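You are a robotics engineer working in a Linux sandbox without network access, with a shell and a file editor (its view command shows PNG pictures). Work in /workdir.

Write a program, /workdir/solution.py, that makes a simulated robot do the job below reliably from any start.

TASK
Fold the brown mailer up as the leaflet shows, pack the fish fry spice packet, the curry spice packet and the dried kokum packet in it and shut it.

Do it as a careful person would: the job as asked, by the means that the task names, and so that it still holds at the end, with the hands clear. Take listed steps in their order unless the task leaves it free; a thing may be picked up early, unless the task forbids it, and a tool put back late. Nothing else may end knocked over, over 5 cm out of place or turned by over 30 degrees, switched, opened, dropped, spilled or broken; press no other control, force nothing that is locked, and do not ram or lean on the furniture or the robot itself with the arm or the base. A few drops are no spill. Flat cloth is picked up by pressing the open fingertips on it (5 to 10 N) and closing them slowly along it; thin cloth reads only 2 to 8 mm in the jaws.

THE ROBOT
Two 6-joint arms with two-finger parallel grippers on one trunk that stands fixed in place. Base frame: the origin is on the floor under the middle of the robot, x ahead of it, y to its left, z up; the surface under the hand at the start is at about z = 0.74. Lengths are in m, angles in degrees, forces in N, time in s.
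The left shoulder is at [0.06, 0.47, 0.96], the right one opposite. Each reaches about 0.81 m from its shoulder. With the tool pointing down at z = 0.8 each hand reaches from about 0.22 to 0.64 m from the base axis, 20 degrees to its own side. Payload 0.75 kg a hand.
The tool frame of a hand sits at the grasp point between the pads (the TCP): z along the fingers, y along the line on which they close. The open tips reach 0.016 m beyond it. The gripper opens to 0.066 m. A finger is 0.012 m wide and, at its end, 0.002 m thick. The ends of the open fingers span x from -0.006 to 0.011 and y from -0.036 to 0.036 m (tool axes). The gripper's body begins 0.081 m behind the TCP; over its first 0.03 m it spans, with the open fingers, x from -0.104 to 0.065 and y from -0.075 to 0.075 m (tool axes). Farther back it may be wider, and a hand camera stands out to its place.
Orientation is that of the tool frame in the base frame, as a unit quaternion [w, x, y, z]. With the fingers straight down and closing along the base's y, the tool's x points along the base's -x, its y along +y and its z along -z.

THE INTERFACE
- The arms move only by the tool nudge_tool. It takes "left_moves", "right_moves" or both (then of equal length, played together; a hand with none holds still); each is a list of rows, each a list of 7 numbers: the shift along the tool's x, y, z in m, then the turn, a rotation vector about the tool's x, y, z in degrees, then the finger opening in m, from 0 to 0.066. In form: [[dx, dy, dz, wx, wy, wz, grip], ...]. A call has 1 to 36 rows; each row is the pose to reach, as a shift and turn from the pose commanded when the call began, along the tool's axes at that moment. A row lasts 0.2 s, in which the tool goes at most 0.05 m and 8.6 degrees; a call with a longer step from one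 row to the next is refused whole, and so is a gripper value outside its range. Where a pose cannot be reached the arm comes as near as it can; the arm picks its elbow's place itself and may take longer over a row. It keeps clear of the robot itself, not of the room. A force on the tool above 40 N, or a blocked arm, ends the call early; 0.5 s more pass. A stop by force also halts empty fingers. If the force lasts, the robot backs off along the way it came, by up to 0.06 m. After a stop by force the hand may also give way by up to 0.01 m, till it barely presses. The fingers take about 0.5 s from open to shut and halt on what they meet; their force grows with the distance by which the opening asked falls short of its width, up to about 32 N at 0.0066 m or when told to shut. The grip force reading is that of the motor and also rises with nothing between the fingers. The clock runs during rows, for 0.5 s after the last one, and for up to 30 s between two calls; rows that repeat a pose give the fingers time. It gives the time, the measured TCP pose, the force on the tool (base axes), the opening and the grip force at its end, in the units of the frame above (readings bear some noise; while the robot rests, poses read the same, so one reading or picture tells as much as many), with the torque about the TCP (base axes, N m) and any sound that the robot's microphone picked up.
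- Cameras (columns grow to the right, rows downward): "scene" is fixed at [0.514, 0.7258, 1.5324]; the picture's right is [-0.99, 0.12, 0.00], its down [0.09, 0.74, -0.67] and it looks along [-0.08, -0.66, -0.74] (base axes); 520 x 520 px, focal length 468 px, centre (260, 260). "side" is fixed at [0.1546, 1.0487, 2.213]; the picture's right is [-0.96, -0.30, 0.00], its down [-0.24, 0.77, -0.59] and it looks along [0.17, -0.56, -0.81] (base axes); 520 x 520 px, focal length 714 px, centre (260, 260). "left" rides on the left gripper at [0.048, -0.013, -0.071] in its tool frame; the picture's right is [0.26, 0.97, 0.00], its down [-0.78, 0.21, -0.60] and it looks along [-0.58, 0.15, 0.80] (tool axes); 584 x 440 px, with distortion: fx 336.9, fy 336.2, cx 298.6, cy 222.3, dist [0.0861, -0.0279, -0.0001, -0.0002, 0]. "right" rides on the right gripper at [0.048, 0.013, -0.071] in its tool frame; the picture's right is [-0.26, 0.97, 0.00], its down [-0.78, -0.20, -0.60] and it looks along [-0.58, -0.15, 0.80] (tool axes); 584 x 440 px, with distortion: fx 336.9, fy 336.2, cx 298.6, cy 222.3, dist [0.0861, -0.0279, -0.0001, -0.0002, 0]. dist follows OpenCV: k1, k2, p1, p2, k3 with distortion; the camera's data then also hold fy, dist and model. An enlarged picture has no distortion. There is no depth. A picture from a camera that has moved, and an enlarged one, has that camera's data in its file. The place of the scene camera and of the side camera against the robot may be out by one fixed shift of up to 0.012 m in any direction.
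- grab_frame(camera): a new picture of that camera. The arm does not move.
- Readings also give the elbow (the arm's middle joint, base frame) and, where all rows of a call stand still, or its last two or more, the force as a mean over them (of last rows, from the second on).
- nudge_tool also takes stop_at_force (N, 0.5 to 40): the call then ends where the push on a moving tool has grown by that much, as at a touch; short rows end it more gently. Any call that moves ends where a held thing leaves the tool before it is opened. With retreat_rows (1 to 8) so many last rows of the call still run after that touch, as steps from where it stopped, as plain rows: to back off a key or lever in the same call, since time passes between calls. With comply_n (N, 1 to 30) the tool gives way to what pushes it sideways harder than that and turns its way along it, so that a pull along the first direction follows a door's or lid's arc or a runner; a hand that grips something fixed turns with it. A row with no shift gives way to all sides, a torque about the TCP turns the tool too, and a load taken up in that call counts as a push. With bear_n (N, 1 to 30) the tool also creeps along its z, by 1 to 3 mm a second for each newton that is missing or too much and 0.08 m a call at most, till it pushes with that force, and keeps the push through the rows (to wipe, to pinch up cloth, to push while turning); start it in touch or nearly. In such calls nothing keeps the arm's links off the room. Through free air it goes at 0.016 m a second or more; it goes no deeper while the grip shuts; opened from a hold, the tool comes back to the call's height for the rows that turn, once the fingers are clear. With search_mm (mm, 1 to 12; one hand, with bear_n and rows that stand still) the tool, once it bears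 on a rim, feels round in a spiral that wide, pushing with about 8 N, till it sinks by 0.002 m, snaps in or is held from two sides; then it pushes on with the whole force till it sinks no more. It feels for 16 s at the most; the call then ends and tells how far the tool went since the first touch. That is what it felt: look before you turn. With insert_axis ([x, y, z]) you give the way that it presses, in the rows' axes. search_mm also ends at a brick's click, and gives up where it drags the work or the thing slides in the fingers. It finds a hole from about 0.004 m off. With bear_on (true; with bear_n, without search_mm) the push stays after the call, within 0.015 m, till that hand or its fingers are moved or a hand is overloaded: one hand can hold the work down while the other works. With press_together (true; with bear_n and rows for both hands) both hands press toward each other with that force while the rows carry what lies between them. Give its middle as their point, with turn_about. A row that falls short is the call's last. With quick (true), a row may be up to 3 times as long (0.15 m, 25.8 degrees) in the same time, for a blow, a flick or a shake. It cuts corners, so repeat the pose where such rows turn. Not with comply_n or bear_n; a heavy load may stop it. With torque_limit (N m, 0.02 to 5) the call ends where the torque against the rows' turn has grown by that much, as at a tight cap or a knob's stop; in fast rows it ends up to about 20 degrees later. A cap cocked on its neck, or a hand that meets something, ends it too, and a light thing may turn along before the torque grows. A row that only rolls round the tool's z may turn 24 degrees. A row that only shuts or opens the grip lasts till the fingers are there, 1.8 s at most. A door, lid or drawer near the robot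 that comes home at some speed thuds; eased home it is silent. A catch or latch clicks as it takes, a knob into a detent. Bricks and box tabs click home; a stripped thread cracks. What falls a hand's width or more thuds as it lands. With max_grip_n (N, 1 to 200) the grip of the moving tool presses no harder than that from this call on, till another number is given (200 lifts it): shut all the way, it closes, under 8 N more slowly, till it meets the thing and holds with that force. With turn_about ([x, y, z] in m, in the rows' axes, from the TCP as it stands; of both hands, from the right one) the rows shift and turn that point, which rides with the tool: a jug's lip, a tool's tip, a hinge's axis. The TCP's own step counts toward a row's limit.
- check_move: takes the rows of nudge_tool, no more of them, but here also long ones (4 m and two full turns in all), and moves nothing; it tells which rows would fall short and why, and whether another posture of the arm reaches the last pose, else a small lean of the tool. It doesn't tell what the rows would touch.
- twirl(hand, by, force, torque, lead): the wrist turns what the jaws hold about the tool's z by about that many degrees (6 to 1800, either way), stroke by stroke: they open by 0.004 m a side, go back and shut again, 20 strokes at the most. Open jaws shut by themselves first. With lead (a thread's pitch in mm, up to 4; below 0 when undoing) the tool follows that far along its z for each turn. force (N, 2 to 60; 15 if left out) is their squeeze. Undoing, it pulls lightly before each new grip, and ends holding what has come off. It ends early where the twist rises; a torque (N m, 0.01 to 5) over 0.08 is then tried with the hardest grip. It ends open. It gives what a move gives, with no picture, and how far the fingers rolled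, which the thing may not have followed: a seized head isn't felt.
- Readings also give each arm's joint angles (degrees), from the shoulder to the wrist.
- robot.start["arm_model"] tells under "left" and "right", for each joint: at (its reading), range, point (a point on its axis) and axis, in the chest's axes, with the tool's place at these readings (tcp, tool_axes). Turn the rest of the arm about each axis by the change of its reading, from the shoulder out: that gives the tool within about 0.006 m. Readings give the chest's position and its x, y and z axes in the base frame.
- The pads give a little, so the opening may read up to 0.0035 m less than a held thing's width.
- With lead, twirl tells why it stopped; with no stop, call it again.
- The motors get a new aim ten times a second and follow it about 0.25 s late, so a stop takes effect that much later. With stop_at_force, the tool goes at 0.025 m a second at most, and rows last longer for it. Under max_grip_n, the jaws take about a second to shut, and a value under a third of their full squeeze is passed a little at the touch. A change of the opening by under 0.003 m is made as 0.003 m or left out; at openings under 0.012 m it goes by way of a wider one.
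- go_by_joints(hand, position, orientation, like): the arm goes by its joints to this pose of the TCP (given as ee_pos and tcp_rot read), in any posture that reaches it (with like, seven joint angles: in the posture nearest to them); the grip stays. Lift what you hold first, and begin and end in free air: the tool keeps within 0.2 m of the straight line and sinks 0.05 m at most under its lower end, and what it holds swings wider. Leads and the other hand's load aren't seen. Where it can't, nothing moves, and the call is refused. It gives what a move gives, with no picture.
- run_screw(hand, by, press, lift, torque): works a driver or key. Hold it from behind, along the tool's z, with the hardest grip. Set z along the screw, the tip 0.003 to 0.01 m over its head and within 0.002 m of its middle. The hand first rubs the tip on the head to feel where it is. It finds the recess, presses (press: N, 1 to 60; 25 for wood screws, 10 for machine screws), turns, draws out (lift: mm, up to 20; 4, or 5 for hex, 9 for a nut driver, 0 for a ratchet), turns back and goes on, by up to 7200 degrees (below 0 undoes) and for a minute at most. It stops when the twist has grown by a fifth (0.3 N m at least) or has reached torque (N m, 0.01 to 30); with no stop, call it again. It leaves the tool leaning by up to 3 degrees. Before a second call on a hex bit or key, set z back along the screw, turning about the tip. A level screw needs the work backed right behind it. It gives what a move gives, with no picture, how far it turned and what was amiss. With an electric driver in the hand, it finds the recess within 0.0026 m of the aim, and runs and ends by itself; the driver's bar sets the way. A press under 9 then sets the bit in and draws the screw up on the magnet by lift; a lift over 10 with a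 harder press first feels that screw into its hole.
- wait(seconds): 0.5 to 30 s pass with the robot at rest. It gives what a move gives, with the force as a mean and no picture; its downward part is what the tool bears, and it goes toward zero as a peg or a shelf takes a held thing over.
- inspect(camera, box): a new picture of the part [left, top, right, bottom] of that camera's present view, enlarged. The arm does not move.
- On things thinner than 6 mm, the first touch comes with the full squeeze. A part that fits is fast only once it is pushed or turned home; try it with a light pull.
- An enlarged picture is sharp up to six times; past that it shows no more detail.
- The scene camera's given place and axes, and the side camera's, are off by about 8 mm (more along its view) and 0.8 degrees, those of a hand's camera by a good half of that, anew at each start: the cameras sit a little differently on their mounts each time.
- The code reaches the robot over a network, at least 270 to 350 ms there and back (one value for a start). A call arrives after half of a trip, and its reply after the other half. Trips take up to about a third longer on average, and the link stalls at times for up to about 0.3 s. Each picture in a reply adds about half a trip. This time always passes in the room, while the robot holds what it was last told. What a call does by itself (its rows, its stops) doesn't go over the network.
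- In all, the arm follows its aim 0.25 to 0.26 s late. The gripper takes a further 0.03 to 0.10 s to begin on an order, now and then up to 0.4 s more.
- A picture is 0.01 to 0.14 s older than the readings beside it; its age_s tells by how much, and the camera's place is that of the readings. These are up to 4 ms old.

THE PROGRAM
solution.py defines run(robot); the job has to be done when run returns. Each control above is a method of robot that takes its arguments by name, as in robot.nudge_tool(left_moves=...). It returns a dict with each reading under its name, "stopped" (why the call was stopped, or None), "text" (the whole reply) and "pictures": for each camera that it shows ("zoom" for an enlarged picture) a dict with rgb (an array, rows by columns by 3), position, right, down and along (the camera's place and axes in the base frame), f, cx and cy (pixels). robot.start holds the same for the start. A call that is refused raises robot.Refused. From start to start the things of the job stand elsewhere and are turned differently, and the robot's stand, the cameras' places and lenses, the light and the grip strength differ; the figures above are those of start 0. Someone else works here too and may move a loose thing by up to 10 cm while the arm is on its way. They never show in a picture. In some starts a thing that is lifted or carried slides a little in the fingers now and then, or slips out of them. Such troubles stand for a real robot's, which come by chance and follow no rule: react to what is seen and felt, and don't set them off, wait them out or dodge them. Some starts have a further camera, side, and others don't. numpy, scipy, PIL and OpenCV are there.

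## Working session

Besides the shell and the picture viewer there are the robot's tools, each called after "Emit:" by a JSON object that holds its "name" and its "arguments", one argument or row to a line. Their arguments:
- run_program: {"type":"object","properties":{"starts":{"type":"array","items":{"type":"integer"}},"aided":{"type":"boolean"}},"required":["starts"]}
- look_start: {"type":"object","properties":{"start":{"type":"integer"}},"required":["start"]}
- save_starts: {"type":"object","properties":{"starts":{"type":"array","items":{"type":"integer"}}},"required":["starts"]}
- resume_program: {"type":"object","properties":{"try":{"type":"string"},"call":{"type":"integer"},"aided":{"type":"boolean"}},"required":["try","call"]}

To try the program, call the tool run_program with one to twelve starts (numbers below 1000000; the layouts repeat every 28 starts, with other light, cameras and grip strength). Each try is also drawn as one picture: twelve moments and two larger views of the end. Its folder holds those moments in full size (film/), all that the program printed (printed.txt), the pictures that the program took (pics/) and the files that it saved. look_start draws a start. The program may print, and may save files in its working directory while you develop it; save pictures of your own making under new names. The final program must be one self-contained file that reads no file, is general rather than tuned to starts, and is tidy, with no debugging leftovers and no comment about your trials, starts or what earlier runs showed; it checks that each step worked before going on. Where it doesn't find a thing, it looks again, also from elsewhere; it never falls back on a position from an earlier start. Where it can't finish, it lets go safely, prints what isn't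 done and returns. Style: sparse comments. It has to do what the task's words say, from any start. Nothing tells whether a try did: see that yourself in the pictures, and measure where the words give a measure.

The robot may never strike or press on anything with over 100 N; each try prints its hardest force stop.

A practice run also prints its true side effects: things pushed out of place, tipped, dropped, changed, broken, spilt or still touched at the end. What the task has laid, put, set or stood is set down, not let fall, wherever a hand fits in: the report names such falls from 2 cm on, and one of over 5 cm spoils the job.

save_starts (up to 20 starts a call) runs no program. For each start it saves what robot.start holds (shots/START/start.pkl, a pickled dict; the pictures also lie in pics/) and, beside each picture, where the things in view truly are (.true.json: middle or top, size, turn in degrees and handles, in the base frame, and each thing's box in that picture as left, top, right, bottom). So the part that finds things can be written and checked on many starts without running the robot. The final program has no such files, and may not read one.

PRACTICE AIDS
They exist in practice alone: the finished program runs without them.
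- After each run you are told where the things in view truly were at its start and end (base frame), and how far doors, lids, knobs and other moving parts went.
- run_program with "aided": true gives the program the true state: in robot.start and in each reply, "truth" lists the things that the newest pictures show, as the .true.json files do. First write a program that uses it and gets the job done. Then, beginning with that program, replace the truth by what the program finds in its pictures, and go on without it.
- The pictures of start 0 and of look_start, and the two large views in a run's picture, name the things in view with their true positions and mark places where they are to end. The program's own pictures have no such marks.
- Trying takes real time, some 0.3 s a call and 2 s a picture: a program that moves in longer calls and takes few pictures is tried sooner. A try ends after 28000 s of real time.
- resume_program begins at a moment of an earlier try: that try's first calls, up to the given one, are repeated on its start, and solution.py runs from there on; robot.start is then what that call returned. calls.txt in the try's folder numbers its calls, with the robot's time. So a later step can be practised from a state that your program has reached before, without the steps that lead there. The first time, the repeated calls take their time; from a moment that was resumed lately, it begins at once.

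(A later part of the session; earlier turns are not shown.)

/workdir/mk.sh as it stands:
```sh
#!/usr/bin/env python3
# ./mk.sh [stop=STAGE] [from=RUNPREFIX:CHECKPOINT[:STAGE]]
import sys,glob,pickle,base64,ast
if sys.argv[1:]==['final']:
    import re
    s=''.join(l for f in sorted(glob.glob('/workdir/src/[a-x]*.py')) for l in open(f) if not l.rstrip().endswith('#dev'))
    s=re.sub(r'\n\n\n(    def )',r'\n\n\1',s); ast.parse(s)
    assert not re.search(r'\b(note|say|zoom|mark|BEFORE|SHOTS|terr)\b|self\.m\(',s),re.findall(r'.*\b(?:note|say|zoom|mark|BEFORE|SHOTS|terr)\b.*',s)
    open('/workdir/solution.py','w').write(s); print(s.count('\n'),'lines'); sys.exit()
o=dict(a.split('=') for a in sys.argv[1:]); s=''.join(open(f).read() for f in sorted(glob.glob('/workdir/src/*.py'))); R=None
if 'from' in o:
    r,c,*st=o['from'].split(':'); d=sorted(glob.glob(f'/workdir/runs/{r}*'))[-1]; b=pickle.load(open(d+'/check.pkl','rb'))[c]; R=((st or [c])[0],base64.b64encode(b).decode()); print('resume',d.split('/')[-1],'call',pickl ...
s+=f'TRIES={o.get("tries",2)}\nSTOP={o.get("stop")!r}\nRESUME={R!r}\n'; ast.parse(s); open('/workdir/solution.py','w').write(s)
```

```bash
cd /workdir; sed -E 's/(lbe|lfe|rbe|rfe|lin|rin|lout|rout|ltop|rtop|front|back)=[-0-9()?]+ ?//g' runs/092_start121/log.txt | cut -c1-130 | tail -16; grep -h -B3 -A8 'left_latch' runs/091_start108/notes.txt | head -0; sed -n '/>> left_latch/,/>> right_ears/p' runs/091_start108/notes.txt | cut -c1-190
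```

```text
316 636s l [274 120 833] [0 1 0] F [0 0 1] w0.0  | 328 106 -1 2/0 lid=2 lwing=95 tuck=75
317 637s l [275 121 829] [1 2 5] F [-3  8 22] w0.0  | 328 106 -1 2/0 lid=2 lwing=95 tuck=75
318 639s l [273 121 829] [-2  2  0] F [ 1 -1 15] w0.0  | 328 107 0 2/0 lwing=95 tuck=75
319 640s r [249 -71 926] [0 0 1] F [ 1  4 -1] w65.9  | 328 107 0 2/0 lwing=95 tuck=75
## 320 look r 96/m77 -7 -1 0.2 lid=6(2) tuck=69(75) lwing=89(95) 
## hold off [ 0. 11.  7.]
321 644s r [411 -78 902] [0 0 2] F [-2 -2  0] w0.0  | 328 107 0 2/0 lwing=95 rwing=-9 tuck=75
322 649s r [365  22 875] [ 0 -3  2] F [-3 -5  1] w44.0  | 328 107 -1 2/0 lid=-4 rwing=118 tuck=75
323 651s r [365  22 877] [-1  1  3] F [3 6 0] w3.8  | 328 107 0 2/1 lid=8 lwing=95 rwing=172 tuck=75
## 323 flap pinched 3.8 | 328 107 0 2/1 lid=8 lwing=95 rwing=172 tuck=75
324 654s r [361 -50 893] [-1 -1  1] F [ 3  3 -2] w65.9  | 328 107 0 2/0 lwing=95 rwing=93 tuck=75
## 324 flap free | 328 107 0 2/0 lwing=95 rwing=93 tuck=75
325 656s l [272 119 870] [-1 -1  1] F [ 0  0 -2] w0.0  | 326 108 -1 2/0 lwing=95 rwing=93 tuck=75
326 657s l [243 278 902] [-1  0 -3] F [ 1 -2  0] w0.0  | 326 108 -1 2/0 lwing=95 rwing=93
327 660s r [ 300 -221  980] [ 0 -1  0] F [ 1  0 -2] w65.9  | 326 108 -1 2/0 lwing=95 rwing=93 tuck=75
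## 328 660s >> shut
155 305s >> left_latch
157 pinched up [-18.1 104.7  13.9] low [-18.1  96.5  13.9] F [ 3. -2. -0.] click 0 | 407 226 -1 -11/0 back=80 front=90 lbe=90 lfe=90 lin=112 lout=90 ltop=68 rbe=-16 rfe=-7
159 pushed up [-20.5 117.8  19.2] low [-20.7  96.7  19.3] F [ 2. -5. -3.] click 0 | 406 226 0 -10/0 back=80 front=90 lbe=90 lfe=90 lin=115 lout=90 ltop=65 lwing=-4 rbe=-16 rfe=-7
160 dragged up [-20.9 118.   12.1] low [-20.9  96.5  12.2] F [ 0. -5.  5.] click 0 | 406 226 -1 -10/0 back=80 front=90 lbe=90 lfe=90 lin=114 lout=90 ltop=66 rbe=-16 rfe=-7
162 hover up [ 30.9 100.4  88.6] low [-10.9  87.9  66.8] F [-4. -5.  2.] click 0 | 406 226 -1 -10/0 back=80 front=90 lbe=89 lfe=89 lid=-30 lin=106 lout=89 ltop=47 lwing=-4 rfe=-7
163 landed up [ 32.  102.7  80.6] low [-9.5 90.4 59. ] F [-3. -6.  5.] click 0 | 406 226 -1 -10/0 back=80 front=89 lbe=90 lfe=90 lid=-30 lin=120 lout=90 ltop=56 lwing=-4 rfe=-7
164 closed up [32.7 99.4 79.4] low [-9.9 91.1 56.9] F [-0. -7.  4.] click 0 | 406 227 -1 -10/0 back=80 front=89 lbe=90 lfe=90 lid=-30 lin=117 lout=90 ltop=63 lwing=-4 rfe=-7
165 pressed up [32.9 99.4 77.4] low [-10.9  90.9  54.2] F [-5. -7. 26.] click 0 | 406 227 -1 -10/0 back=80 front=89 lbe=89 lfe=90 lid=-30 lin=108 lout=90 ltop=72 lwing=-4 rfe=-7
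166 closed up [31.3 96.7 77.8] low [-11.4  91.5  55.5] F [  1. -10.  -2.] click 0 | 406 227 -1 -10/0 back=80 front=89 lbe=90 lfe=90 lid=-30 lin=110 lout=90 ltop=70 lwing=-4 rfe=-7
167 pressed up [30.7 96.8 76. ] low [-13.2  91.5  52.8] F [-6. -9. 25.] click 0 | 406 227 -1 -10/0 back=81 front=88 lbe=90 lfe=89 lid=-30 lin=104 lout=90 ltop=76 lwing=-4 rfe=-7
171 pinched up [-19.9 106.2  12.8] low [-19.8  97.6  12.8] F [ 2.  0. -0.] click 0 | 405 227 0 -9/0 back=81 front=89 lbe=90 lfe=90 lin=107 lout=90 ltop=73 lwing=-4 rbe=-16 rfe=-7
173 pushed up [-20.4 117.3  18.8] low [-20.7  97.4  18.8] F [ 1. -6. -5.] click 0 | 405 228 0 -9/0 back=81 front=89 lbe=90 lfe=90 lin=111 lout=90 ltop=69 lwing=-4 rbe=-16 rfe=-7
174 dragged up [-21.2 117.3  12.1] low [-21.2  97.4  12.2] F [ 0. -6.  5.] click 0 | 405 228 -1 -9/0 back=81 front=89 lbe=90 lfe=90 lin=111 lout=90 ltop=69 lwing=-4 rbe=-16 rfe=-7
176 hover up [ 32.1 101.6  89.7] low [-9.9 88.8 67.6] F [-4. -6.  3.] click 0 | 405 228 -1 -9/0 back=81 front=89 lbe=89 lfe=89 lid=-30 lin=102 lout=88 ltop=48 lwing=-4 rfe=-7
177 landed up [ 31.4 104.3  80.5] low [-10.   92.1  58.6] F [-2. -5.  4.] click 0 | 405 228 -1 -9/0 back=81 front=89 lbe=90 lfe=90 lid=-30 lin=118 lout=90 ltop=62 lwing=-4 rfe=-7
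178 closed up [ 32.7 100.9  78.4] low [-10.1  92.2  55.8] F [ 0. -7.  4.] click 0 | 405 228 -1 -9/0 back=81 front=89 lbe=90 lfe=90 lid=-30 lin=110 lout=90 ltop=70 lwing=-4 rfe=-7
179 pressed up [ 32.8 100.5  76.9] low [-11.1  92.2  53.7] F [-5. -8. 24.] click 1 | 405 228 -1 -9/0 back=81 front=89 lbe=90 lfe=89 lid=-30 lin=100 lout=90 ltop=80 lwing=-4 rfe=-7
184 365s >> right_ears
```

```bash
cd /workdir; ./mk.sh final; cp solution.py old/final_092_untested.py; awk 'length>120' solution.py; ./mk.sh tries=4
```

```text
1716 lines
```

Emit:
{"name": "run_program", "arguments": {
  "starts": [125,126,127,128,129,130,131,132,133,134,135,136],
  "aided": true
}}

```text
start 125: the program ran to its end; ended at 1099 s after 525 calls; force stops 0; side effects: spice mailer front is still touched; spice mailer left inner is still touched; picture: runs/093_start125/film.png
truly, at the start (base frame, m): brown mailer middle [0.31, 0.157, 0.741], turned -105.0 degrees; fish fry spice packet middle [0.359, -0.209, 0.752], turned -75.0 degrees; brown mailer inside top [0.314, 0.156, 0.743], turned -105.0 degrees; curry spice packet middle [0.452, -0.19, 0.752], turned -82.0 degrees; dried kokum packet middle [0.545, -0.17, 0.752], turned -76.0 degrees; brown mailer back wall middle [0.395, 0.133, 0.741], turned to -0.0 degrees (shut 90.0, open 0.0); brown mailer right inner wall middle [0.251, -0.054, 0.741], turned to 0.0 degrees (shut 90.0, open 0.0); brown mailer right back ear middle [0.36, 0.015, 0.741], turned to 0.0 degrees (shut 90.0, open 0.0); brown mailer right wall top middle [0.262, -0.017, 0.741], turned to 0.0 degrees (shut 90.0, open 0.0); brown mailer right outer wall middle [0.272, 0.022, 0.741], turned to -0.0 degrees (shut 90.0, open 0.0); narrow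 parcel tray middle [0.452, -0.19, 0.745], turned -78.0 degrees; brown mailer front wall middle [0.225, 0.18, 0.741], turned to -0.0 degrees (shut 90.0, open 0.0); brown mailer lid middle [0.478, 0.11, 0.741], turned to -0.0 degrees (shut 90.0, open 0.0); brown mailer right front ear middle [0.194, 0.061, 0.741], turned to -0.0 degrees (shut 90.0, open 0.0); brown mailer right lid wing middle [0.445, -0.004, 0.741], turned to 0.0 degrees (shut 90.0, open 0.0); brown mailer left back ear middle [0.426, 0.252, 0.741], turned to 0.0 degrees (shut 90.0, open 0.0)
truly, at the end (base frame, m): brown mailer middle [0.363, 0.245, 0.741], turned -75.0 degrees; fish fry spice packet middle [0.359, -0.209, 0.752], turned -75.0 degrees; brown mailer inside top [0.366, 0.246, 0.743], turned -75.0 degrees; curry spice packet middle [0.452, -0.19, 0.752], turned -82.0 degrees; dried kokum packet middle [0.545, -0.17, 0.752], turned -76.0 degrees; brown mailer left wall top middle [0.336, 0.345, 0.817], turned to 44.2 degrees (shut 90.0, open 0.0); brown mailer left inner wall middle [0.343, 0.32, 0.793], turned to 96.7 degrees (shut 90.0, open 0.0); brown mailer left outer wall middle [0.336, 0.346, 0.778], turned to 87.6 degrees (shut 90.0, open 0.0); brown mailer left back ear middle [0.371, 0.351, 0.78], turned to 88.8 degrees (shut 90.0, open 0.0); brown mailer left front ear middle [0.307, 0.334, 0.778], turned to 89.4 degrees (shut 90.0, open 0.0); brown mailer right front ear middle [0.34, 0.112, 0.776], turned to -5.8 degrees (shut 90.0, open 0.0); brown mailer front wall middle [0.311, 0.231, 0.778], turned to 86.8 degrees (shut 90.0, open 0.0); brown mailer left lid wing middle [0.419, 0.382, 0.856], turned to 3.6 degrees (shut 90.0, open 0.0); brown mailer right outer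 wall middle [0.398, 0.109, 0.742], turned to 0.1 degrees (shut 90.0, open 0.0); brown mailer back wall middle [0.419, 0.26, 0.778], turned to 78.9 degrees (shut 90.0, open 0.0); brown mailer right back ear middle [0.45, 0.141, 0.776], turned to -0.1 degrees (shut 90.0, open 0.0)
truly, parts that move: brown mailer back wall turns from 90 (shut) to 0 (open) degrees: -0 at the start, -0 to 139.5 on the way, 78.9 at the end; brown mailer right inner wall turns from 90 (shut) to 0 (open) degrees: 0 at the start, 0 to 0.1 on the way, -0 at the end; brown mailer right back ear turns from 90 (shut) to 0 (open) degrees: 0 at the start, -9.1 to 1.6 on the way, -0.1 at the end; brown mailer right wall top turns from 90 (shut) to 0 (open) degrees: 0 at the start, -0.1 to 1.3 on the way, -0.1 at the end; brown mailer right outer wall turns from 90 (shut) to 0 (open) degrees: -0 at the start, -0 to 2.7 on the way, 0.1 at the end; brown mailer front wall turns from 90 (shut) to 0 (open) degrees: -0 at the start, -0 to 135 on the way, 86.8 at the end; brown mailer lid turns from 90 (shut) to 0 (open) degrees: -0 at the start, -46.3 to 1 on the way, -20.2 at the end; brown mailer right front ear turns from 90 (shut) to 0 (open) degrees: -0 at the start, -18.1 to 1.7 on the way, -5.8 at the end
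TROUBLE the left side wall does not latch
TROUBLE the left side wall does not latch
TROUBLE the left side wall does not latch
TROUBLE the left side wall does not latch
TROUBLE the left side wall does not latch
FAILED Trouble('the left side wall does not latch')

start 126: the program ran to its end; ended at 720 s after 373 calls; force stops 1, the hardest at 40 N; side effects: none; picture: runs/093_start126/film.png
truly, at the start (base frame, m): brown mailer middle [0.347, 0.155, 0.741], turned -67.0 degrees; fish fry spice packet middle [0.564, -0.201, 0.752], turned 86.0 degrees; brown mailer inside top [0.351, 0.156, 0.743], turned -67.0 degrees; curry spice packet middle [0.47, -0.189, 0.752], turned 79.0 degrees; dried kokum packet middle [0.375, -0.178, 0.752], turned 85.0 degrees; brown mailer front wall middle [0.266, 0.121, 0.741], turned to -0.0 degrees (shut 90.0, open 0.0); brown mailer right front ear middle [0.315, 0.008, 0.741], turned to -0.0 degrees (shut 90.0, open 0.0); brown mailer right outer wall middle [0.401, 0.026, 0.741], turned to -0.0 degrees (shut 90.0, open 0.0); brown mailer back wall middle [0.428, 0.189, 0.741], turned to -0.0 degrees (shut 90.0, open 0.0); brown mailer right wall top middle [0.417, -0.011, 0.741], turned to 0.0 degrees (shut 90.0, open 0.0); brown mailer right back ear middle [0.474, 0.075, 0.741], turned to 0.0 degrees (shut 90.0, open 0.0); brown mailer left front ear middle [0.22, 0.234, 0.741], turned to -0.0 degrees (shut 90.0, open 0.0); brown mailer left outer wall middle [0.293, 0.284, 0.741], turned to -0.0 degrees (shut 90.0, open 0.0); brown mailer right inner wall middle [0.432, -0.047, 0.741], turned to 0.0 degrees (shut 90.0, open 0.0); brown mailer left back ear middle [0.379, 0.301, 0.741], turned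 to 0.0 degrees (shut 90.0, open 0.0); brown mailer lid middle [0.508, 0.223, 0.741], turned to -0.0 degrees (shut 90.0, open 0.0)
truly, at the end (base frame, m): brown mailer middle [0.315, 0.112, 0.741], turned -87.0 degrees; fish fry spice packet middle [0.315, 0.116, 0.751], turned 94.0 degrees; brown mailer inside top [0.319, 0.112, 0.743], turned -87.0 degrees; curry spice packet middle [0.317, 0.106, 0.767], turned 93.0 degrees; dried kokum packet middle [0.316, 0.116, 0.783], turned 93.0 degrees; brown mailer left wall top middle [0.309, 0.212, 0.815], turned to 90.3 degrees (shut 90.0, open 0.0); brown mailer left outer wall middle [0.309, 0.215, 0.778], turned to 89.6 degrees (shut 90.0, open 0.0); brown mailer left lid wing middle [0.312, 0.203, 0.786], turned to 92.6 degrees (shut 90.0, open 0.0); brown mailer left front ear middle [0.28, 0.21, 0.777], turned to 89.5 degrees (shut 90.0, open 0.0); brown mailer left inner wall middle [0.309, 0.208, 0.779], turned to 89.2 degrees (shut 90.0, open 0.0); brown mailer left back ear middle [0.337, 0.214, 0.776], turned to 89.5 degrees (shut 90.0, open 0.0); brown mailer right wall top middle [0.321, 0.012, 0.814], turned to 92.6 degrees (shut 90.0, open 0.0); narrow parcel tray middle [0.47, -0.189, 0.745], turned 83.0 degrees; brown mailer right outer wall middle [0.321, 0.009, 0.778], turned to 89.6 degrees (shut 90.0, open 0.0); brown mailer right front ear middle [0.292, 0.01, 0.777], turned to 89.5 degrees (shut 90.0, open 0.0); brown mailer right inner wall middle [0.321, 0.016, 0.779], turned to 86.9 degrees (shut 90.0, open 0.0)
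truly, parts that move: brown mailer front wall turns from 90 (shut) to 0 (open) degrees: -0 at the start, -0 to 139 on the way, 89.3 at the end; brown mailer right front ear turns from 90 (shut) to 0 (open) degrees: -0 at the start, -11.2 to 172 on the way, 89.5 at the end; brown mailer right outer wall turns from 90 (shut) to 0 (open) degrees: -0 at the start, -0 to 90.3 on the way, 89.6 at the end; brown mailer back wall turns from 90 (shut) to 0 (open) degrees: -0 at the start, -0 to 150.6 on the way, 91 at the end; brown mailer right wall top turns from 90 (shut) to 0 (open) degrees: 0 at the start, -0.2 to 99.1 on the way, 92.6 at the end; brown mailer right back ear turns from 90 (shut) to 0 (open) degrees: 0 at the start, -37.5 to 172 on the way, 89.5 at the end; brown mailer left front ear turns from 90 (shut) to 0 (open) degrees: -0 at the start, -9.8 to 172 on the way, 89.5 at the end; brown mailer left outer wall turns from 90 (shut) to 0 (open) degrees: -0 at the start, -0 to 90.5 on the way, 89.6 at the end
TROUBLE a move was cut short

start 127: the program ran to its end; ended at 630 s after 329 calls; force stops 0; side effects: none; picture: runs/093_start127/film.png
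truly, at the start (base frame, m): brown mailer middle [0.278, 0.075, 0.741], turned -78.0 degrees; fish fry spice packet middle [0.325, -0.292, 0.752], turned -112.0 degrees; brown mailer inside top [0.282, 0.076, 0.743], turned -78.0 degrees; curry spice packet middle [0.411, -0.332, 0.752], turned -119.0 degrees; dried kokum packet middle [0.497, -0.372, 0.752], turned -113.0 degrees; narrow parcel tray middle [0.411, -0.332, 0.745], turned -115.0 degrees; brown mailer right outer wall middle [0.308, -0.061, 0.741], turned to -0.0 degrees (shut 90.0, open 0.0); brown mailer right front ear middle [0.22, -0.063, 0.741], turned to -0.0 degrees (shut 90.0, open 0.0); brown mailer right wall top middle [0.317, -0.1, 0.741], turned to 0.0 degrees (shut 90.0, open 0.0); brown mailer right back ear middle [0.389, -0.026, 0.741], turned to 0.0 degrees (shut 90.0, open 0.0); brown mailer front wall middle [0.192, 0.056, 0.741], turned to -0.0 degrees (shut 90.0, open 0.0); brown mailer back wall middle [0.364, 0.094, 0.741], turned to -0.0 degrees (shut 90.0, open 0.0); brown mailer right inner wall middle [0.325, -0.138, 0.741], turned to 0.0 degrees (shut 90.0, open 0.0); brown mailer right lid wing middle [0.473, -0.003, 0.741], turned to 0.0 degrees (shut 90.0, open 0.0); brown mailer lid middle [0.448, 0.113, 0.741], turned to -0.0 degrees (shut 90.0, open 0.0); brown mailer left front ear middle [0.167, 0.177, 0.741], turned to -0.0 degrees (shut 90.0, open 0.0)
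truly, at the end (base frame, m): brown mailer middle [0.274, -0.256, 0.752], turned -115.0 degrees; fish fry spice packet middle [0.3, -0.222, 0.762], turned -114.0 degrees; brown mailer inside top [0.278, -0.258, 0.754], turned -115.0 degrees; curry spice packet middle [0.411, -0.332, 0.752], turned -119.0 degrees; dried kokum packet middle [0.497, -0.372, 0.752], turned -113.0 degrees; brown mailer tuck flap middle [0.386, -0.31, 0.937], turned to -0.2 degrees (shut 90.0, open 0.0); brown mailer left lid wing middle [0.398, -0.183, 0.866], turned to -2.9 degrees (shut 90.0, open 0.0); brown mailer lid middle [0.346, -0.29, 0.868], turned to -31.8 degrees (shut 90.0, open 0.0); brown mailer left wall top middle [0.317, -0.166, 0.825], turned to 92.0 degrees (shut 90.0, open 0.0); brown mailer left back ear middle [0.344, -0.178, 0.788], turned to 89.5 degrees (shut 90.0, open 0.0); brown mailer back wall middle [0.321, -0.279, 0.789], turned to 89.3 degrees (shut 90.0, open 0.0); brown mailer left inner wall middle [0.316, -0.169, 0.79], turned to 87.4 degrees (shut 90.0, open 0.0); brown mailer left outer wall middle [0.319, -0.163, 0.789], turned to 89.6 degrees (shut 90.0, open 0.0); brown mailer right lid wing middle [0.298, -0.399, 0.864], turned to -9.2 degrees (shut 90.0, open 0.0); brown mailer left front ear middle [0.291, -0.153, 0.788], turned to 89.5 degrees (shut 90.0, open 0.0); narrow parcel tray middle [0.411, -0.332, 0.745], turned -115.0 degrees
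truly, parts that move: brown mailer right outer wall turns from 90 (shut) to 0 (open) degrees: -0 at the start, -0 to 90.3 on the way, 89.6 at the end; brown mailer right front ear turns from 90 (shut) to 0 (open) degrees: -0 at the start, -10.6 to 172 on the way, 89.5 at the end; brown mailer right wall top turns from 90 (shut) to 0 (open) degrees: 0 at the start, -0.1 to 98.9 on the way, 92.5 at the end; brown mailer right back ear turns from 90 (shut) to 0 (open) degrees: 0 at the start, -38.4 to 172 on the way, 89.5 at the end; brown mailer front wall turns from 90 (shut) to 0 (open) degrees: -0 at the start, -0 to 136.7 on the way, 89.2 at the end; brown mailer back wall turns from 90 (shut) to 0 (open) degrees: -0 at the start, -0 to 151.2 on the way, 89.3 at the end; brown mailer right inner wall turns from 90 (shut) to 0 (open) degrees: 0 at the start, 0 to 110.3 on the way, 86.9 at the end; brown mailer right lid wing turns from 90 (shut) to 0 (open) degrees: 0 at the start, -21.8 to 0.1 on the way, -9.2 at the end
TROUBLE the mailer is not to be seen
TROUBLE the mailer is not to be seen
TROUBLE the mailer is not to be seen
TROUBLE the mailer is not to be seen
TROUBLE the mailer is not to be seen
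FAILED Trouble('the mailer is not to be seen')

start 128: the program ran to its end; ended at 738 s after 360 calls; force stops 0; side effects: none; picture: runs/093_start128/film.png
truly, at the start (base frame, m): brown mailer middle [0.308, 0.189, 0.741], turned -127.0 degrees; fish fry spice packet middle [0.586, -0.201, 0.752], turned 140.0 degrees; brown mailer inside top [0.311, 0.187, 0.743], turned -127.0 degrees; curry spice packet middle [0.521, -0.27, 0.752], turned 133.0 degrees; dried kokum packet middle [0.456, -0.339, 0.752], turned 139.0 degrees; brown mailer back wall middle [0.379, 0.136, 0.741], turned to -0.0 degrees (shut 90.0, open 0.0); brown mailer right back ear middle [0.304, 0.039, 0.741], turned to 0.0 degrees (shut 90.0, open 0.0); brown mailer right outer wall middle [0.224, 0.077, 0.741], turned to -0.0 degrees (shut 90.0, open 0.0); brown mailer lid middle [0.448, 0.085, 0.741], turned to -0.0 degrees (shut 90.0, open 0.0); brown mailer right lid wing middle [0.376, -0.01, 0.741], turned to 0.0 degrees (shut 90.0, open 0.0); brown mailer right wall top middle [0.2, 0.045, 0.741], turned to -0.0 degrees (shut 90.0, open 0.0); brown mailer front wall middle [0.238, 0.242, 0.741], turned to -0.0 degrees (shut 90.0, open 0.0); brown mailer left back ear middle [0.451, 0.236, 0.741], turned to 0.0 degrees (shut 90.0, open 0.0); brown mailer right inner wall middle [0.177, 0.014, 0.741], turned to -0.0 degrees (shut 90.0, open 0.0); narrow parcel tray middle [0.521, -0.27, 0.745], turned 137.0 degrees; brown mailer tuck flap middle [0.514, 0.035, 0.741], turned to -0.0 degrees (shut 90.0, open 0.0)
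truly, at the end (base frame, m): brown mailer middle [0.327, 0.114, 0.741], turned -87.0 degrees; fish fry spice packet middle [0.326, 0.121, 0.751], turned 96.0 degrees; brown mailer inside top [0.331, 0.114, 0.743], turned -87.0 degrees; curry spice packet middle [0.33, 0.116, 0.767], turned 92.0 degrees; dried kokum packet middle [0.328, 0.114, 0.783], turned 93.0 degrees; brown mailer left wall top middle [0.322, 0.214, 0.814], turned to 91.4 degrees (shut 90.0, open 0.0); brown mailer left outer wall middle [0.322, 0.217, 0.778], turned to 89.6 degrees (shut 90.0, open 0.0); brown mailer left lid wing middle [0.325, 0.204, 0.786], turned to 92.7 degrees (shut 90.0, open 0.0); brown mailer left front ear middle [0.293, 0.212, 0.777], turned to 89.5 degrees (shut 90.0, open 0.0); brown mailer left inner wall middle [0.322, 0.21, 0.779], turned to 88.1 degrees (shut 90.0, open 0.0); brown mailer left back ear middle [0.35, 0.215, 0.776], turned to 89.5 degrees (shut 90.0, open 0.0); brown mailer right wall top middle [0.332, 0.014, 0.814], turned to 93.8 degrees (shut 90.0, open 0.0); brown mailer right outer wall middle [0.333, 0.01, 0.778], turned to 89.6 degrees (shut 90.0, open 0.0); brown mailer right front ear middle [0.303, 0.012, 0.777], turned to 89.5 degrees (shut 90.0, open 0.0); brown mailer right inner wall middle [0.332, 0.017, 0.778], turned to 85.6 degrees (shut 90.0, open 0.0); brown mailer right lid wing middle [0.334, 0.024, 0.786], turned to 93.6 degrees (shut 90.0, open 0.0)
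truly, parts that move: brown mailer back wall turns from 90 (shut) to 0 (open) degrees: -0 at the start, -0 to 150.2 on the way, 91 at the end; brown mailer right back ear turns from 90 (shut) to 0 (open) degrees: 0 at the start, -38.7 to 172 on the way, 89.5 at the end; brown mailer right outer wall turns from 90 (shut) to 0 (open) degrees: -0 at the start, -0 to 90.3 on the way, 89.6 at the end; brown mailer lid turns from 90 (shut) to 0 (open) degrees: -0 at the start, -60.6 to 91.5 on the way, 91.4 at the end; brown mailer right lid wing turns from 90 (shut) to 0 (open) degrees: 0 at the start, -27.3 to 172 on the way, 93.6 at the end; brown mailer right wall top turns from 90 (shut) to 0 (open) degrees: -0 at the start, -0.1 to 99 on the way, 93.8 at the end; brown mailer front wall turns from 90 (shut) to 0 (open) degrees: -0 at the start, -0 to 137.7 on the way, 89.3 at the end; brown mailer left back ear turns from 90 (shut) to 0 (open) degrees: 0 at the start, -40.2 to 172 on the way, 89.5 at the end

start 129: the program ran to its end; ended at 710 s after 359 calls; force stops 0; side effects: none; picture: runs/093_start129/film.png
truly, at the start (base frame, m): brown mailer middle [0.309, 0.199, 0.741], turned -75.0 degrees; fish fry spice packet middle [0.572, -0.201, 0.752], turned 97.0 degrees; brown mailer inside top [0.313, 0.2, 0.743], turned -75.0 degrees; curry spice packet middle [0.477, -0.208, 0.752], turned 90.0 degrees; dried kokum packet middle [0.382, -0.214, 0.752], turned 96.0 degrees; brown mailer back wall middle [0.394, 0.222, 0.741], turned to -0.0 degrees (shut 90.0, open 0.0); brown mailer right back ear middle [0.424, 0.103, 0.741], turned to 0.0 degrees (shut 90.0, open 0.0); brown mailer right outer wall middle [0.345,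 0.064, 0.741], turned to -0.0 degrees (shut 90.0, open 0.0); brown mailer lid middle [0.477, 0.244, 0.741], turned to -0.0 degrees (shut 90.0, open 0.0); brown mailer right lid wing middle [0.507, 0.129, 0.741], turned to 0.0 degrees (shut 90.0, open 0.0); brown mailer right wall top middle [0.355, 0.026, 0.741], turned to 0.0 degrees (shut 90.0, open 0.0); brown mailer front wall middle [0.224, 0.177, 0.741], turned to -0.0 degrees (shut 90.0, open 0.0); brown mailer right front ear middle [0.257, 0.058, 0.741], turned to -0.0 degrees (shut 90.0, open 0.0); brown mailer left back ear middle [0.361, 0.34, 0.741], turned to 0.0 degrees (shut 90.0, open 0.0); brown mailer right inner wall middle [0.365, -0.012, 0.741], turned to 0.0 degrees (shut 90.0, open 0.0); brown mailer left outer wall middle [0.273, 0.335, 0.741], turned to -0.0 degrees (shut 90.0, open 0.0)
truly, at the end (base frame, m): brown mailer middle [0.32, 0.115, 0.741], turned -88.0 degrees; fish fry spice packet middle [0.319, 0.12, 0.751], turned 93.0 degrees; brown mailer inside top [0.324, 0.115, 0.743], turned -88.0 degrees; curry spice packet middle [0.32, 0.119, 0.767], turned 93.0 degrees; dried kokum packet middle [0.319, 0.117, 0.783], turned 93.0 degrees; brown mailer left wall top middle [0.316, 0.215, 0.814], turned to 91.0 degrees (shut 90.0, open 0.0); brown mailer left outer wall middle [0.316, 0.219, 0.778], turned to 89.6 degrees (shut 90.0, open 0.0); brown mailer left lid wing middle [0.319, 0.206, 0.786], turned to 93.1 degrees (shut 90.0, open 0.0); brown mailer left front ear middle [0.287, 0.214, 0.777], turned to 89.5 degrees (shut 90.0, open 0.0); brown mailer left inner wall middle [0.317, 0.212, 0.779], turned to 88.4 degrees (shut 90.0, open 0.0); brown mailer left back ear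 middle [0.344, 0.216, 0.776], turned to 89.5 degrees (shut 90.0, open 0.0); brown mailer right wall top middle [0.324, 0.015, 0.814], turned to 92.9 degrees (shut 90.0, open 0.0); narrow parcel tray middle [0.477, -0.208, 0.745], turned 94.0 degrees; brown mailer right outer wall middle [0.324, 0.012, 0.778], turned to 89.6 degrees (shut 90.0, open 0.0); brown mailer right front ear middle [0.295, 0.014, 0.777], turned to 89.5 degrees (shut 90.0, open 0.0); brown mailer right inner wall middle [0.324, 0.019, 0.779], turned to 86.5 degrees (shut 90.0, open 0.0)
truly, parts that move: brown mailer back wall turns from 90 (shut) to 0 (open) degrees: -0 at the start, -0 to 150.9 on the way, 91 at the end; brown mailer right back ear turns from 90 (shut) to 0 (open) degrees: 0 at the start, -38 to 172 on the way, 89.5 at the end; brown mailer right outer wall turns from 90 (shut) to 0 (open) degrees: -0 at the start, -0 to 90.3 on the way, 89.6 at the end; brown mailer lid turns from 90 (shut) to 0 (open) degrees: -0 at the start, -61.1 to 91.5 on the way, 91.4 at the end; brown mailer right lid wing turns from 90 (shut) to 0 (open) degrees: 0 at the start, -22.7 to 172 on the way, 93 at the end; brown mailer right wall top turns from 90 (shut) to 0 (open) degrees: 0 at the start, -0.1 to 99.1 on the way, 92.9 at the end; brown mailer front wall turns from 90 (shut) to 0 (open) degrees: -0 at the start, -0 to 134.5 on the way, 89.3 at the end; brown mailer right front ear turns from 90 (shut) to 0 (open) degrees: -0 at the start, -13.6 to 172 on the way, 89.5 at the end

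start 130: the program ran to its end; ended at 838 s after 434 calls; force stops 1, the hardest at 40 N; side effects: none; picture: runs/093_start130/film.png
truly, at the start (base frame, m): brown mailer middle [0.451, 0.259, 0.741], turned -70.0 degrees; fish fry spice packet middle [0.614, -0.249, 0.752], turned 67.0 degrees; brown mailer inside top [0.454, 0.26, 0.743], turned -70.0 degrees; curry spice packet middle [0.529, -0.207, 0.752], turned 60.0 degrees; dried kokum packet middle [0.444, -0.165, 0.752], turned 66.0 degrees; brown mailer front wall middle [0.368, 0.228, 0.741], turned to -0.0 degrees (shut 90.0, open 0.0); brown mailer right front ear middle [0.412, 0.114, 0.741], turned to -0.0 degrees (shut 90.0, open 0.0); brown mailer right outer wall middle [0.499, 0.127, 0.741], turned to -0.0 degrees (shut 90.0, open 0.0); brown mailer left front ear middle [0.327, 0.344, 0.741], turned to -0.0 degrees (shut 90.0, open 0.0); brown mailer right wall top middle [0.513, 0.09, 0.741], turned to 0.0 degrees (shut 90.0, open 0.0); brown mailer back wall middle [0.533, 0.289, 0.741], turned to -0.0 degrees (shut 90.0, open 0.0); brown mailer left outer wall middle [0.402, 0.39, 0.741], turned to -0.0 degrees (shut 90.0, open 0.0); brown mailer right back ear middle [0.574, 0.173, 0.741], turned to 0.0 degrees (shut 90.0, open 0.0); brown mailer right inner wall middle [0.526, 0.053, 0.741], turned to 0.0 degrees (shut 90.0, open 0.0); brown mailer left wall top middle [0.389, 0.428, 0.741], turned to 0.0 degrees (shut 90.0, open 0.0); brown mailer left back ear middle [0.49, 0.404, 0.741], turned to 0.0 degrees (shut 90.0, open 0.0)
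truly, at the end (base frame, m): brown mailer middle [0.324, 0.117, 0.741], turned -88.0 degrees; fish fry spice packet middle [0.317, 0.12, 0.751], turned -88.0 degrees; curry spice packet middle [0.321, 0.113, 0.767], turned 91.0 degrees; dried kokum packet middle [0.318, 0.113, 0.783], turned 91.0 degrees; brown mailer left wall top middle [0.32, 0.217, 0.815], turned to 88.8 degrees (shut 90.0, open 0.0); brown mailer left outer wall middle [0.32, 0.22, 0.778], turned to 89.6 degrees (shut 90.0, open 0.0); brown mailer left lid wing middle [0.323, 0.207, 0.786], turned to 93.4 degrees (shut 90.0, open 0.0); brown mailer left front ear middle [0.291, 0.216, 0.777], turned to 89.5 degrees (shut 90.0, open 0.0); brown mailer left inner wall middle [0.32, 0.213, 0.779], turned to 90.6 degrees (shut 90.0, open 0.0); brown mailer left back ear middle [0.348, 0.218, 0.776], turned to 89.5 degrees (shut 90.0, open 0.0); brown mailer right wall top middle [0.327, 0.017, 0.814], turned to 94.1 degrees (shut 90.0, open 0.0); brown mailer right outer wall middle [0.327, 0.014, 0.778], turned to 89.6 degrees (shut 90.0, open 0.0); brown mailer right front ear middle [0.298, 0.016, 0.777], turned to 89.5 degrees (shut 90.0, open 0.0); brown mailer right inner wall middle [0.327, 0.021, 0.778], turned to 85.4 degrees (shut 90.0, open 0.0); brown mailer right lid wing middle [0.329, 0.026, 0.786], turned to 92.9 degrees (shut 90.0, open 0.0); brown mailer right back ear middle [0.355, 0.018, 0.776], turned to 89.5 degrees (shut 90.0, open 0.0)
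truly, parts that move: brown mailer front wall turns from 90 (shut) to 0 (open) degrees: -0 at the start, -0 to 137.3 on the way, 89.3 at the end; brown mailer right front ear turns from 90 (shut) to 0 (open) degrees: -0 at the start, -9.9 to 172 on the way, 89.5 at the end; brown mailer right outer wall turns from 90 (shut) to 0 (open) degrees: -0 at the start, -0 to 90.4 on the way, 89.6 at the end; brown mailer left front ear turns from 90 (shut) to 0 (open) degrees: -0 at the start, -5 to 172 on the way, 89.5 at the end; brown mailer right wall top turns from 90 (shut) to 0 (open) degrees: 0 at the start, -0.2 to 99 on the way, 94.1 at the end; brown mailer back wall turns from 90 (shut) to 0 (open) degrees: -0 at the start, -0 to 151.1 on the way, 91 at the end; brown mailer left outer wall turns from 90 (shut) to 0 (open) degrees: -0 at the start, -0 to 90.4 on the way, 89.6 at the end; brown mailer right back ear turns from 90 (shut) to 0 (open) degrees: 0 at the start, -38.2 to 172 on the way, 89.5 at the end
TROUBLE a move was cut short

start 131: the program ran to its end; ended at 732 s after 368 calls; force stops 0; side effects: none; picture: runs/093_start131/film.png
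truly, at the start (base frame, m): brown mailer middle [0.308, 0.117, 0.741], turned -106.0 degrees; fish fry spice packet middle [0.413, -0.238, 0.752], turned 163.0 degrees; brown mailer inside top [0.312, 0.116, 0.743], turned -106.0 degrees; curry spice packet middle [0.38, -0.327, 0.752], turned 156.0 degrees; dried kokum packet middle [0.347, -0.416, 0.752], turned 162.0 degrees; narrow parcel tray middle [0.38, -0.327, 0.745], turned 160.0 degrees; brown mailer right outer wall middle [0.269, -0.018, 0.741], turned to -0.0 degrees (shut 90.0, open 0.0); brown mailer right wall top middle [0.258, -0.056, 0.741], turned to 0.0 degrees (shut 90.0, open 0.0); brown mailer right back ear middle [0.357, -0.025, 0.741], turned to 0.0 degrees (shut 90.0, open 0.0); brown mailer right front ear middle [0.191, 0.023, 0.741], turned to -0.0 degrees (shut 90.0, open 0.0); brown mailer right inner wall middle [0.247, -0.093, 0.741], turned to 0.0 degrees (shut 90.0, open 0.0); brown mailer back wall middle [0.393, 0.092, 0.741], turned to -0.0 degrees (shut 90.0, open 0.0); brown mailer front wall middle [0.224, 0.141, 0.741], turned to -0.0 degrees (shut 90.0, open 0.0); brown mailer right lid wing middle [0.441, -0.046, 0.741], turned to 0.0 degrees (shut 90.0, open 0.0); brown mailer lid middle [0.476, 0.068, 0.741], turned to -0.0 degrees (shut 90.0, open 0.0); brown mailer left back ear middle [0.426, 0.21, 0.741], turned to 0.0 degrees (shut 90.0, open 0.0)
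truly, at the end (base frame, m): brown mailer middle [0.314, 0.112, 0.741], turned -88.0 degrees; fish fry spice packet middle [0.31, 0.124, 0.751], turned -89.0 degrees; brown mailer inside top [0.318, 0.112, 0.743], turned -88.0 degrees; curry spice packet middle [0.313, 0.111, 0.767], turned 92.0 degrees; brown mailer left wall top middle [0.311, 0.212, 0.814], turned to 91.7 degrees (shut 90.0, open 0.0); brown mailer left outer wall middle [0.311, 0.215, 0.778], turned to 89.6 degrees (shut 90.0, open 0.0); brown mailer left lid wing middle [0.314, 0.203, 0.786], turned to 92.9 degrees (shut 90.0, open 0.0); brown mailer left front ear middle [0.282, 0.211, 0.777], turned to 89.5 degrees (shut 90.0, open 0.0); brown mailer left inner wall middle [0.311, 0.208, 0.779], turned to 87.8 degrees (shut 90.0, open 0.0); brown mailer left back ear middle [0.339, 0.213, 0.776], turned to 89.5 degrees (shut 90.0, open 0.0); narrow parcel tray middle [0.38, -0.326, 0.745], turned 160.0 degrees; brown mailer right wall top middle [0.317, 0.012, 0.814], turned to 93.8 degrees (shut 90.0, open 0.0); brown mailer right outer wall middle [0.317, 0.008, 0.778], turned to 89.6 degrees (shut 90.0, open 0.0); brown mailer right front ear middle [0.288, 0.011, 0.777], turned to 89.5 degrees (shut 90.0, open 0.0); brown mailer right lid wing middle [0.319, 0.021, 0.786], turned to 91.5 degrees (shut 90.0, open 0.0); brown mailer right inner wall middle [0.317, 0.016, 0.778], turned to 85.6 degrees (shut 90.0, open 0.0)
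truly, parts that move: brown mailer right outer wall turns from 90 (shut) to 0 (open) degrees: -0 at the start, -0 to 90.3 on the way, 89.6 at the end; brown mailer right wall top turns from 90 (shut) to 0 (open) degrees: 0 at the start, -0.1 to 99.1 on the way, 93.8 at the end; brown mailer right back ear turns from 90 (shut) to 0 (open) degrees: 0 at the start, -41.1 to 172 on the way, 89.5 at the end; brown mailer right front ear turns from 90 (shut) to 0 (open) degrees: -0 at the start, -12.3 to 172 on the way, 89.5 at the end; brown mailer right inner wall turns from 90 (shut) to 0 (open) degrees: 0 at the start, 0 to 111.1 on the way, 85.6 at the end; brown mailer back wall turns from 90 (shut) to 0 (open) degrees: -0 at the start, -0 to 150.5 on the way, 91 at the end; brown mailer front wall turns from 90 (shut) to 0 (open) degrees: -0 at the start, -0 to 133.3 on the way, 89.3 at the end; brown mailer right lid wing turns from 90 (shut) to 0 (open) degrees: 0 at the start, -18.7 to 172 on the way, 91.5 at the end

start 132: the program ran to its end; ended at 686 s after 362 calls; force stops 0; side effects: none; picture: runs/093_start132/film.png
truly, at the start (base frame, m): brown mailer middle [0.38, 0.21, 0.741], turned -78.0 degrees; fish fry spice packet middle [0.288, -0.203, 0.752], turned -95.0 degrees; brown mailer inside top [0.384, 0.21, 0.743], turned -78.0 degrees; curry spice packet middle [0.382, -0.217, 0.752], turned -102.0 degrees; dried kokum packet middle [0.476, -0.23, 0.752], turned -96.0 degrees; brown mailer front wall middle [0.294, 0.192, 0.741], turned to -0.0 degrees (shut 90.0, open 0.0); brown mailer right outer wall middle [0.409, 0.073, 0.741], turned to -0.0 degrees (shut 90.0, open 0.0); brown mailer back wall middle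 [0.466, 0.228, 0.741], turned to -0.0 degrees (shut 90.0, open 0.0); brown mailer right front ear middle [0.32, 0.072, 0.741], turned to -0.0 degrees (shut 90.0, open 0.0); brown mailer right back ear middle [0.49, 0.107, 0.741], turned to 0.0 degrees (shut 90.0, open 0.0); brown mailer right wall top middle [0.417, 0.034, 0.741], turned to 0.0 degrees (shut 90.0, open 0.0); narrow parcel tray middle [0.382, -0.217, 0.745], turned -98.0 degrees; brown mailer right inner wall middle [0.425, -0.005, 0.741], turned to 0.0 degrees (shut 90.0, open 0.0); brown mailer left outer wall middle [0.352, 0.347, 0.741], turned to -0.0 degrees (shut 90.0, open 0.0); brown mailer left front ear middle [0.27, 0.312, 0.741], turned to -0.0 degrees (shut 90.0, open 0.0); brown mailer lid middle [0.551, 0.245, 0.741], turned to -0.0 degrees (shut 90.0, open 0.0)
truly, at the end (base frame, m): brown mailer middle [0.321, 0.113, 0.741], turned -88.0 degrees; fish fry spice packet middle [0.319, 0.119, 0.751], turned -87.0 degrees; brown mailer inside top [0.325, 0.113, 0.743], turned -88.0 degrees; curry spice packet middle [0.322, 0.114, 0.767], turned -88.0 degrees; dried kokum packet middle [0.321, 0.111, 0.783], turned -87.0 degrees; brown mailer left wall top middle [0.318, 0.213, 0.814], turned to 91.4 degrees (shut 90.0, open 0.0); narrow parcel tray middle [0.383, -0.215, 0.745], turned -98.0 degrees; brown mailer left outer wall middle [0.318, 0.216, 0.778], turned to 89.6 degrees (shut 90.0, open 0.0); brown mailer left lid wing middle [0.321, 0.203, 0.786], turned to 92.8 degrees (shut 90.0, open 0.0); brown mailer left front ear middle [0.289, 0.212, 0.777], turned to 89.5 degrees (shut 90.0, open 0.0); brown mailer left inner wall middle [0.318, 0.209, 0.779], turned to 88.0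 degrees (shut 90.0, open 0.0); brown mailer left back ear middle [0.346, 0.214, 0.776], turned to 89.5 degrees (shut 90.0, open 0.0); brown mailer right wall top middle [0.324, 0.012, 0.814], turned to 93.8 degrees (shut 90.0, open 0.0); brown mailer right outer wall middle [0.324, 0.009, 0.778], turned to 89.6 degrees (shut 90.0, open 0.0); brown mailer right front ear middle [0.295, 0.012, 0.777], turned to 89.5 degrees (shut 90.0, open 0.0); brown mailer right inner wall middle [0.324, 0.016, 0.778], turned to 85.6 degrees (shut 90.0, open 0.0)
truly, parts that move: brown mailer front wall turns from 90 (shut) to 0 (open) degrees: -0 at the start, -0 to 135.4 on the way, 89.3 at the end; brown mailer right outer wall turns from 90 (shut) to 0 (open) degrees: -0 at the start, -0 to 90.3 on the way, 89.6 at the end; brown mailer back wall turns from 90 (shut) to 0 (open) degrees: -0 at the start, -0 to 151.4 on the way, 91 at the end; brown mailer right front ear turns from 90 (shut) to 0 (open) degrees: -0 at the start, -27.8 to 172 on the way, 89.5 at the end; brown mailer right back ear turns from 90 (shut) to 0 (open) degrees: 0 at the start, -39.3 to 172 on the way, 89.5 at the end; brown mailer right wall top turns from 90 (shut) to 0 (open) degrees: 0 at the start, -0.2 to 98.9 on the way, 93.8 at the end; brown mailer right inner wall turns from 90 (shut) to 0 (open) degrees: 0 at the start, 0 to 110.8 on the way, 85.6 at the end; brown mailer left outer wall turns from 90 (shut) to 0 (open) degrees: -0 at the start, -0 to 90.4 on the way, 89.6 at the end

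start 133: the program ran to its end; ended at 680 s after 349 calls; force stops 0; side effects: none; picture: runs/093_start133/film.png
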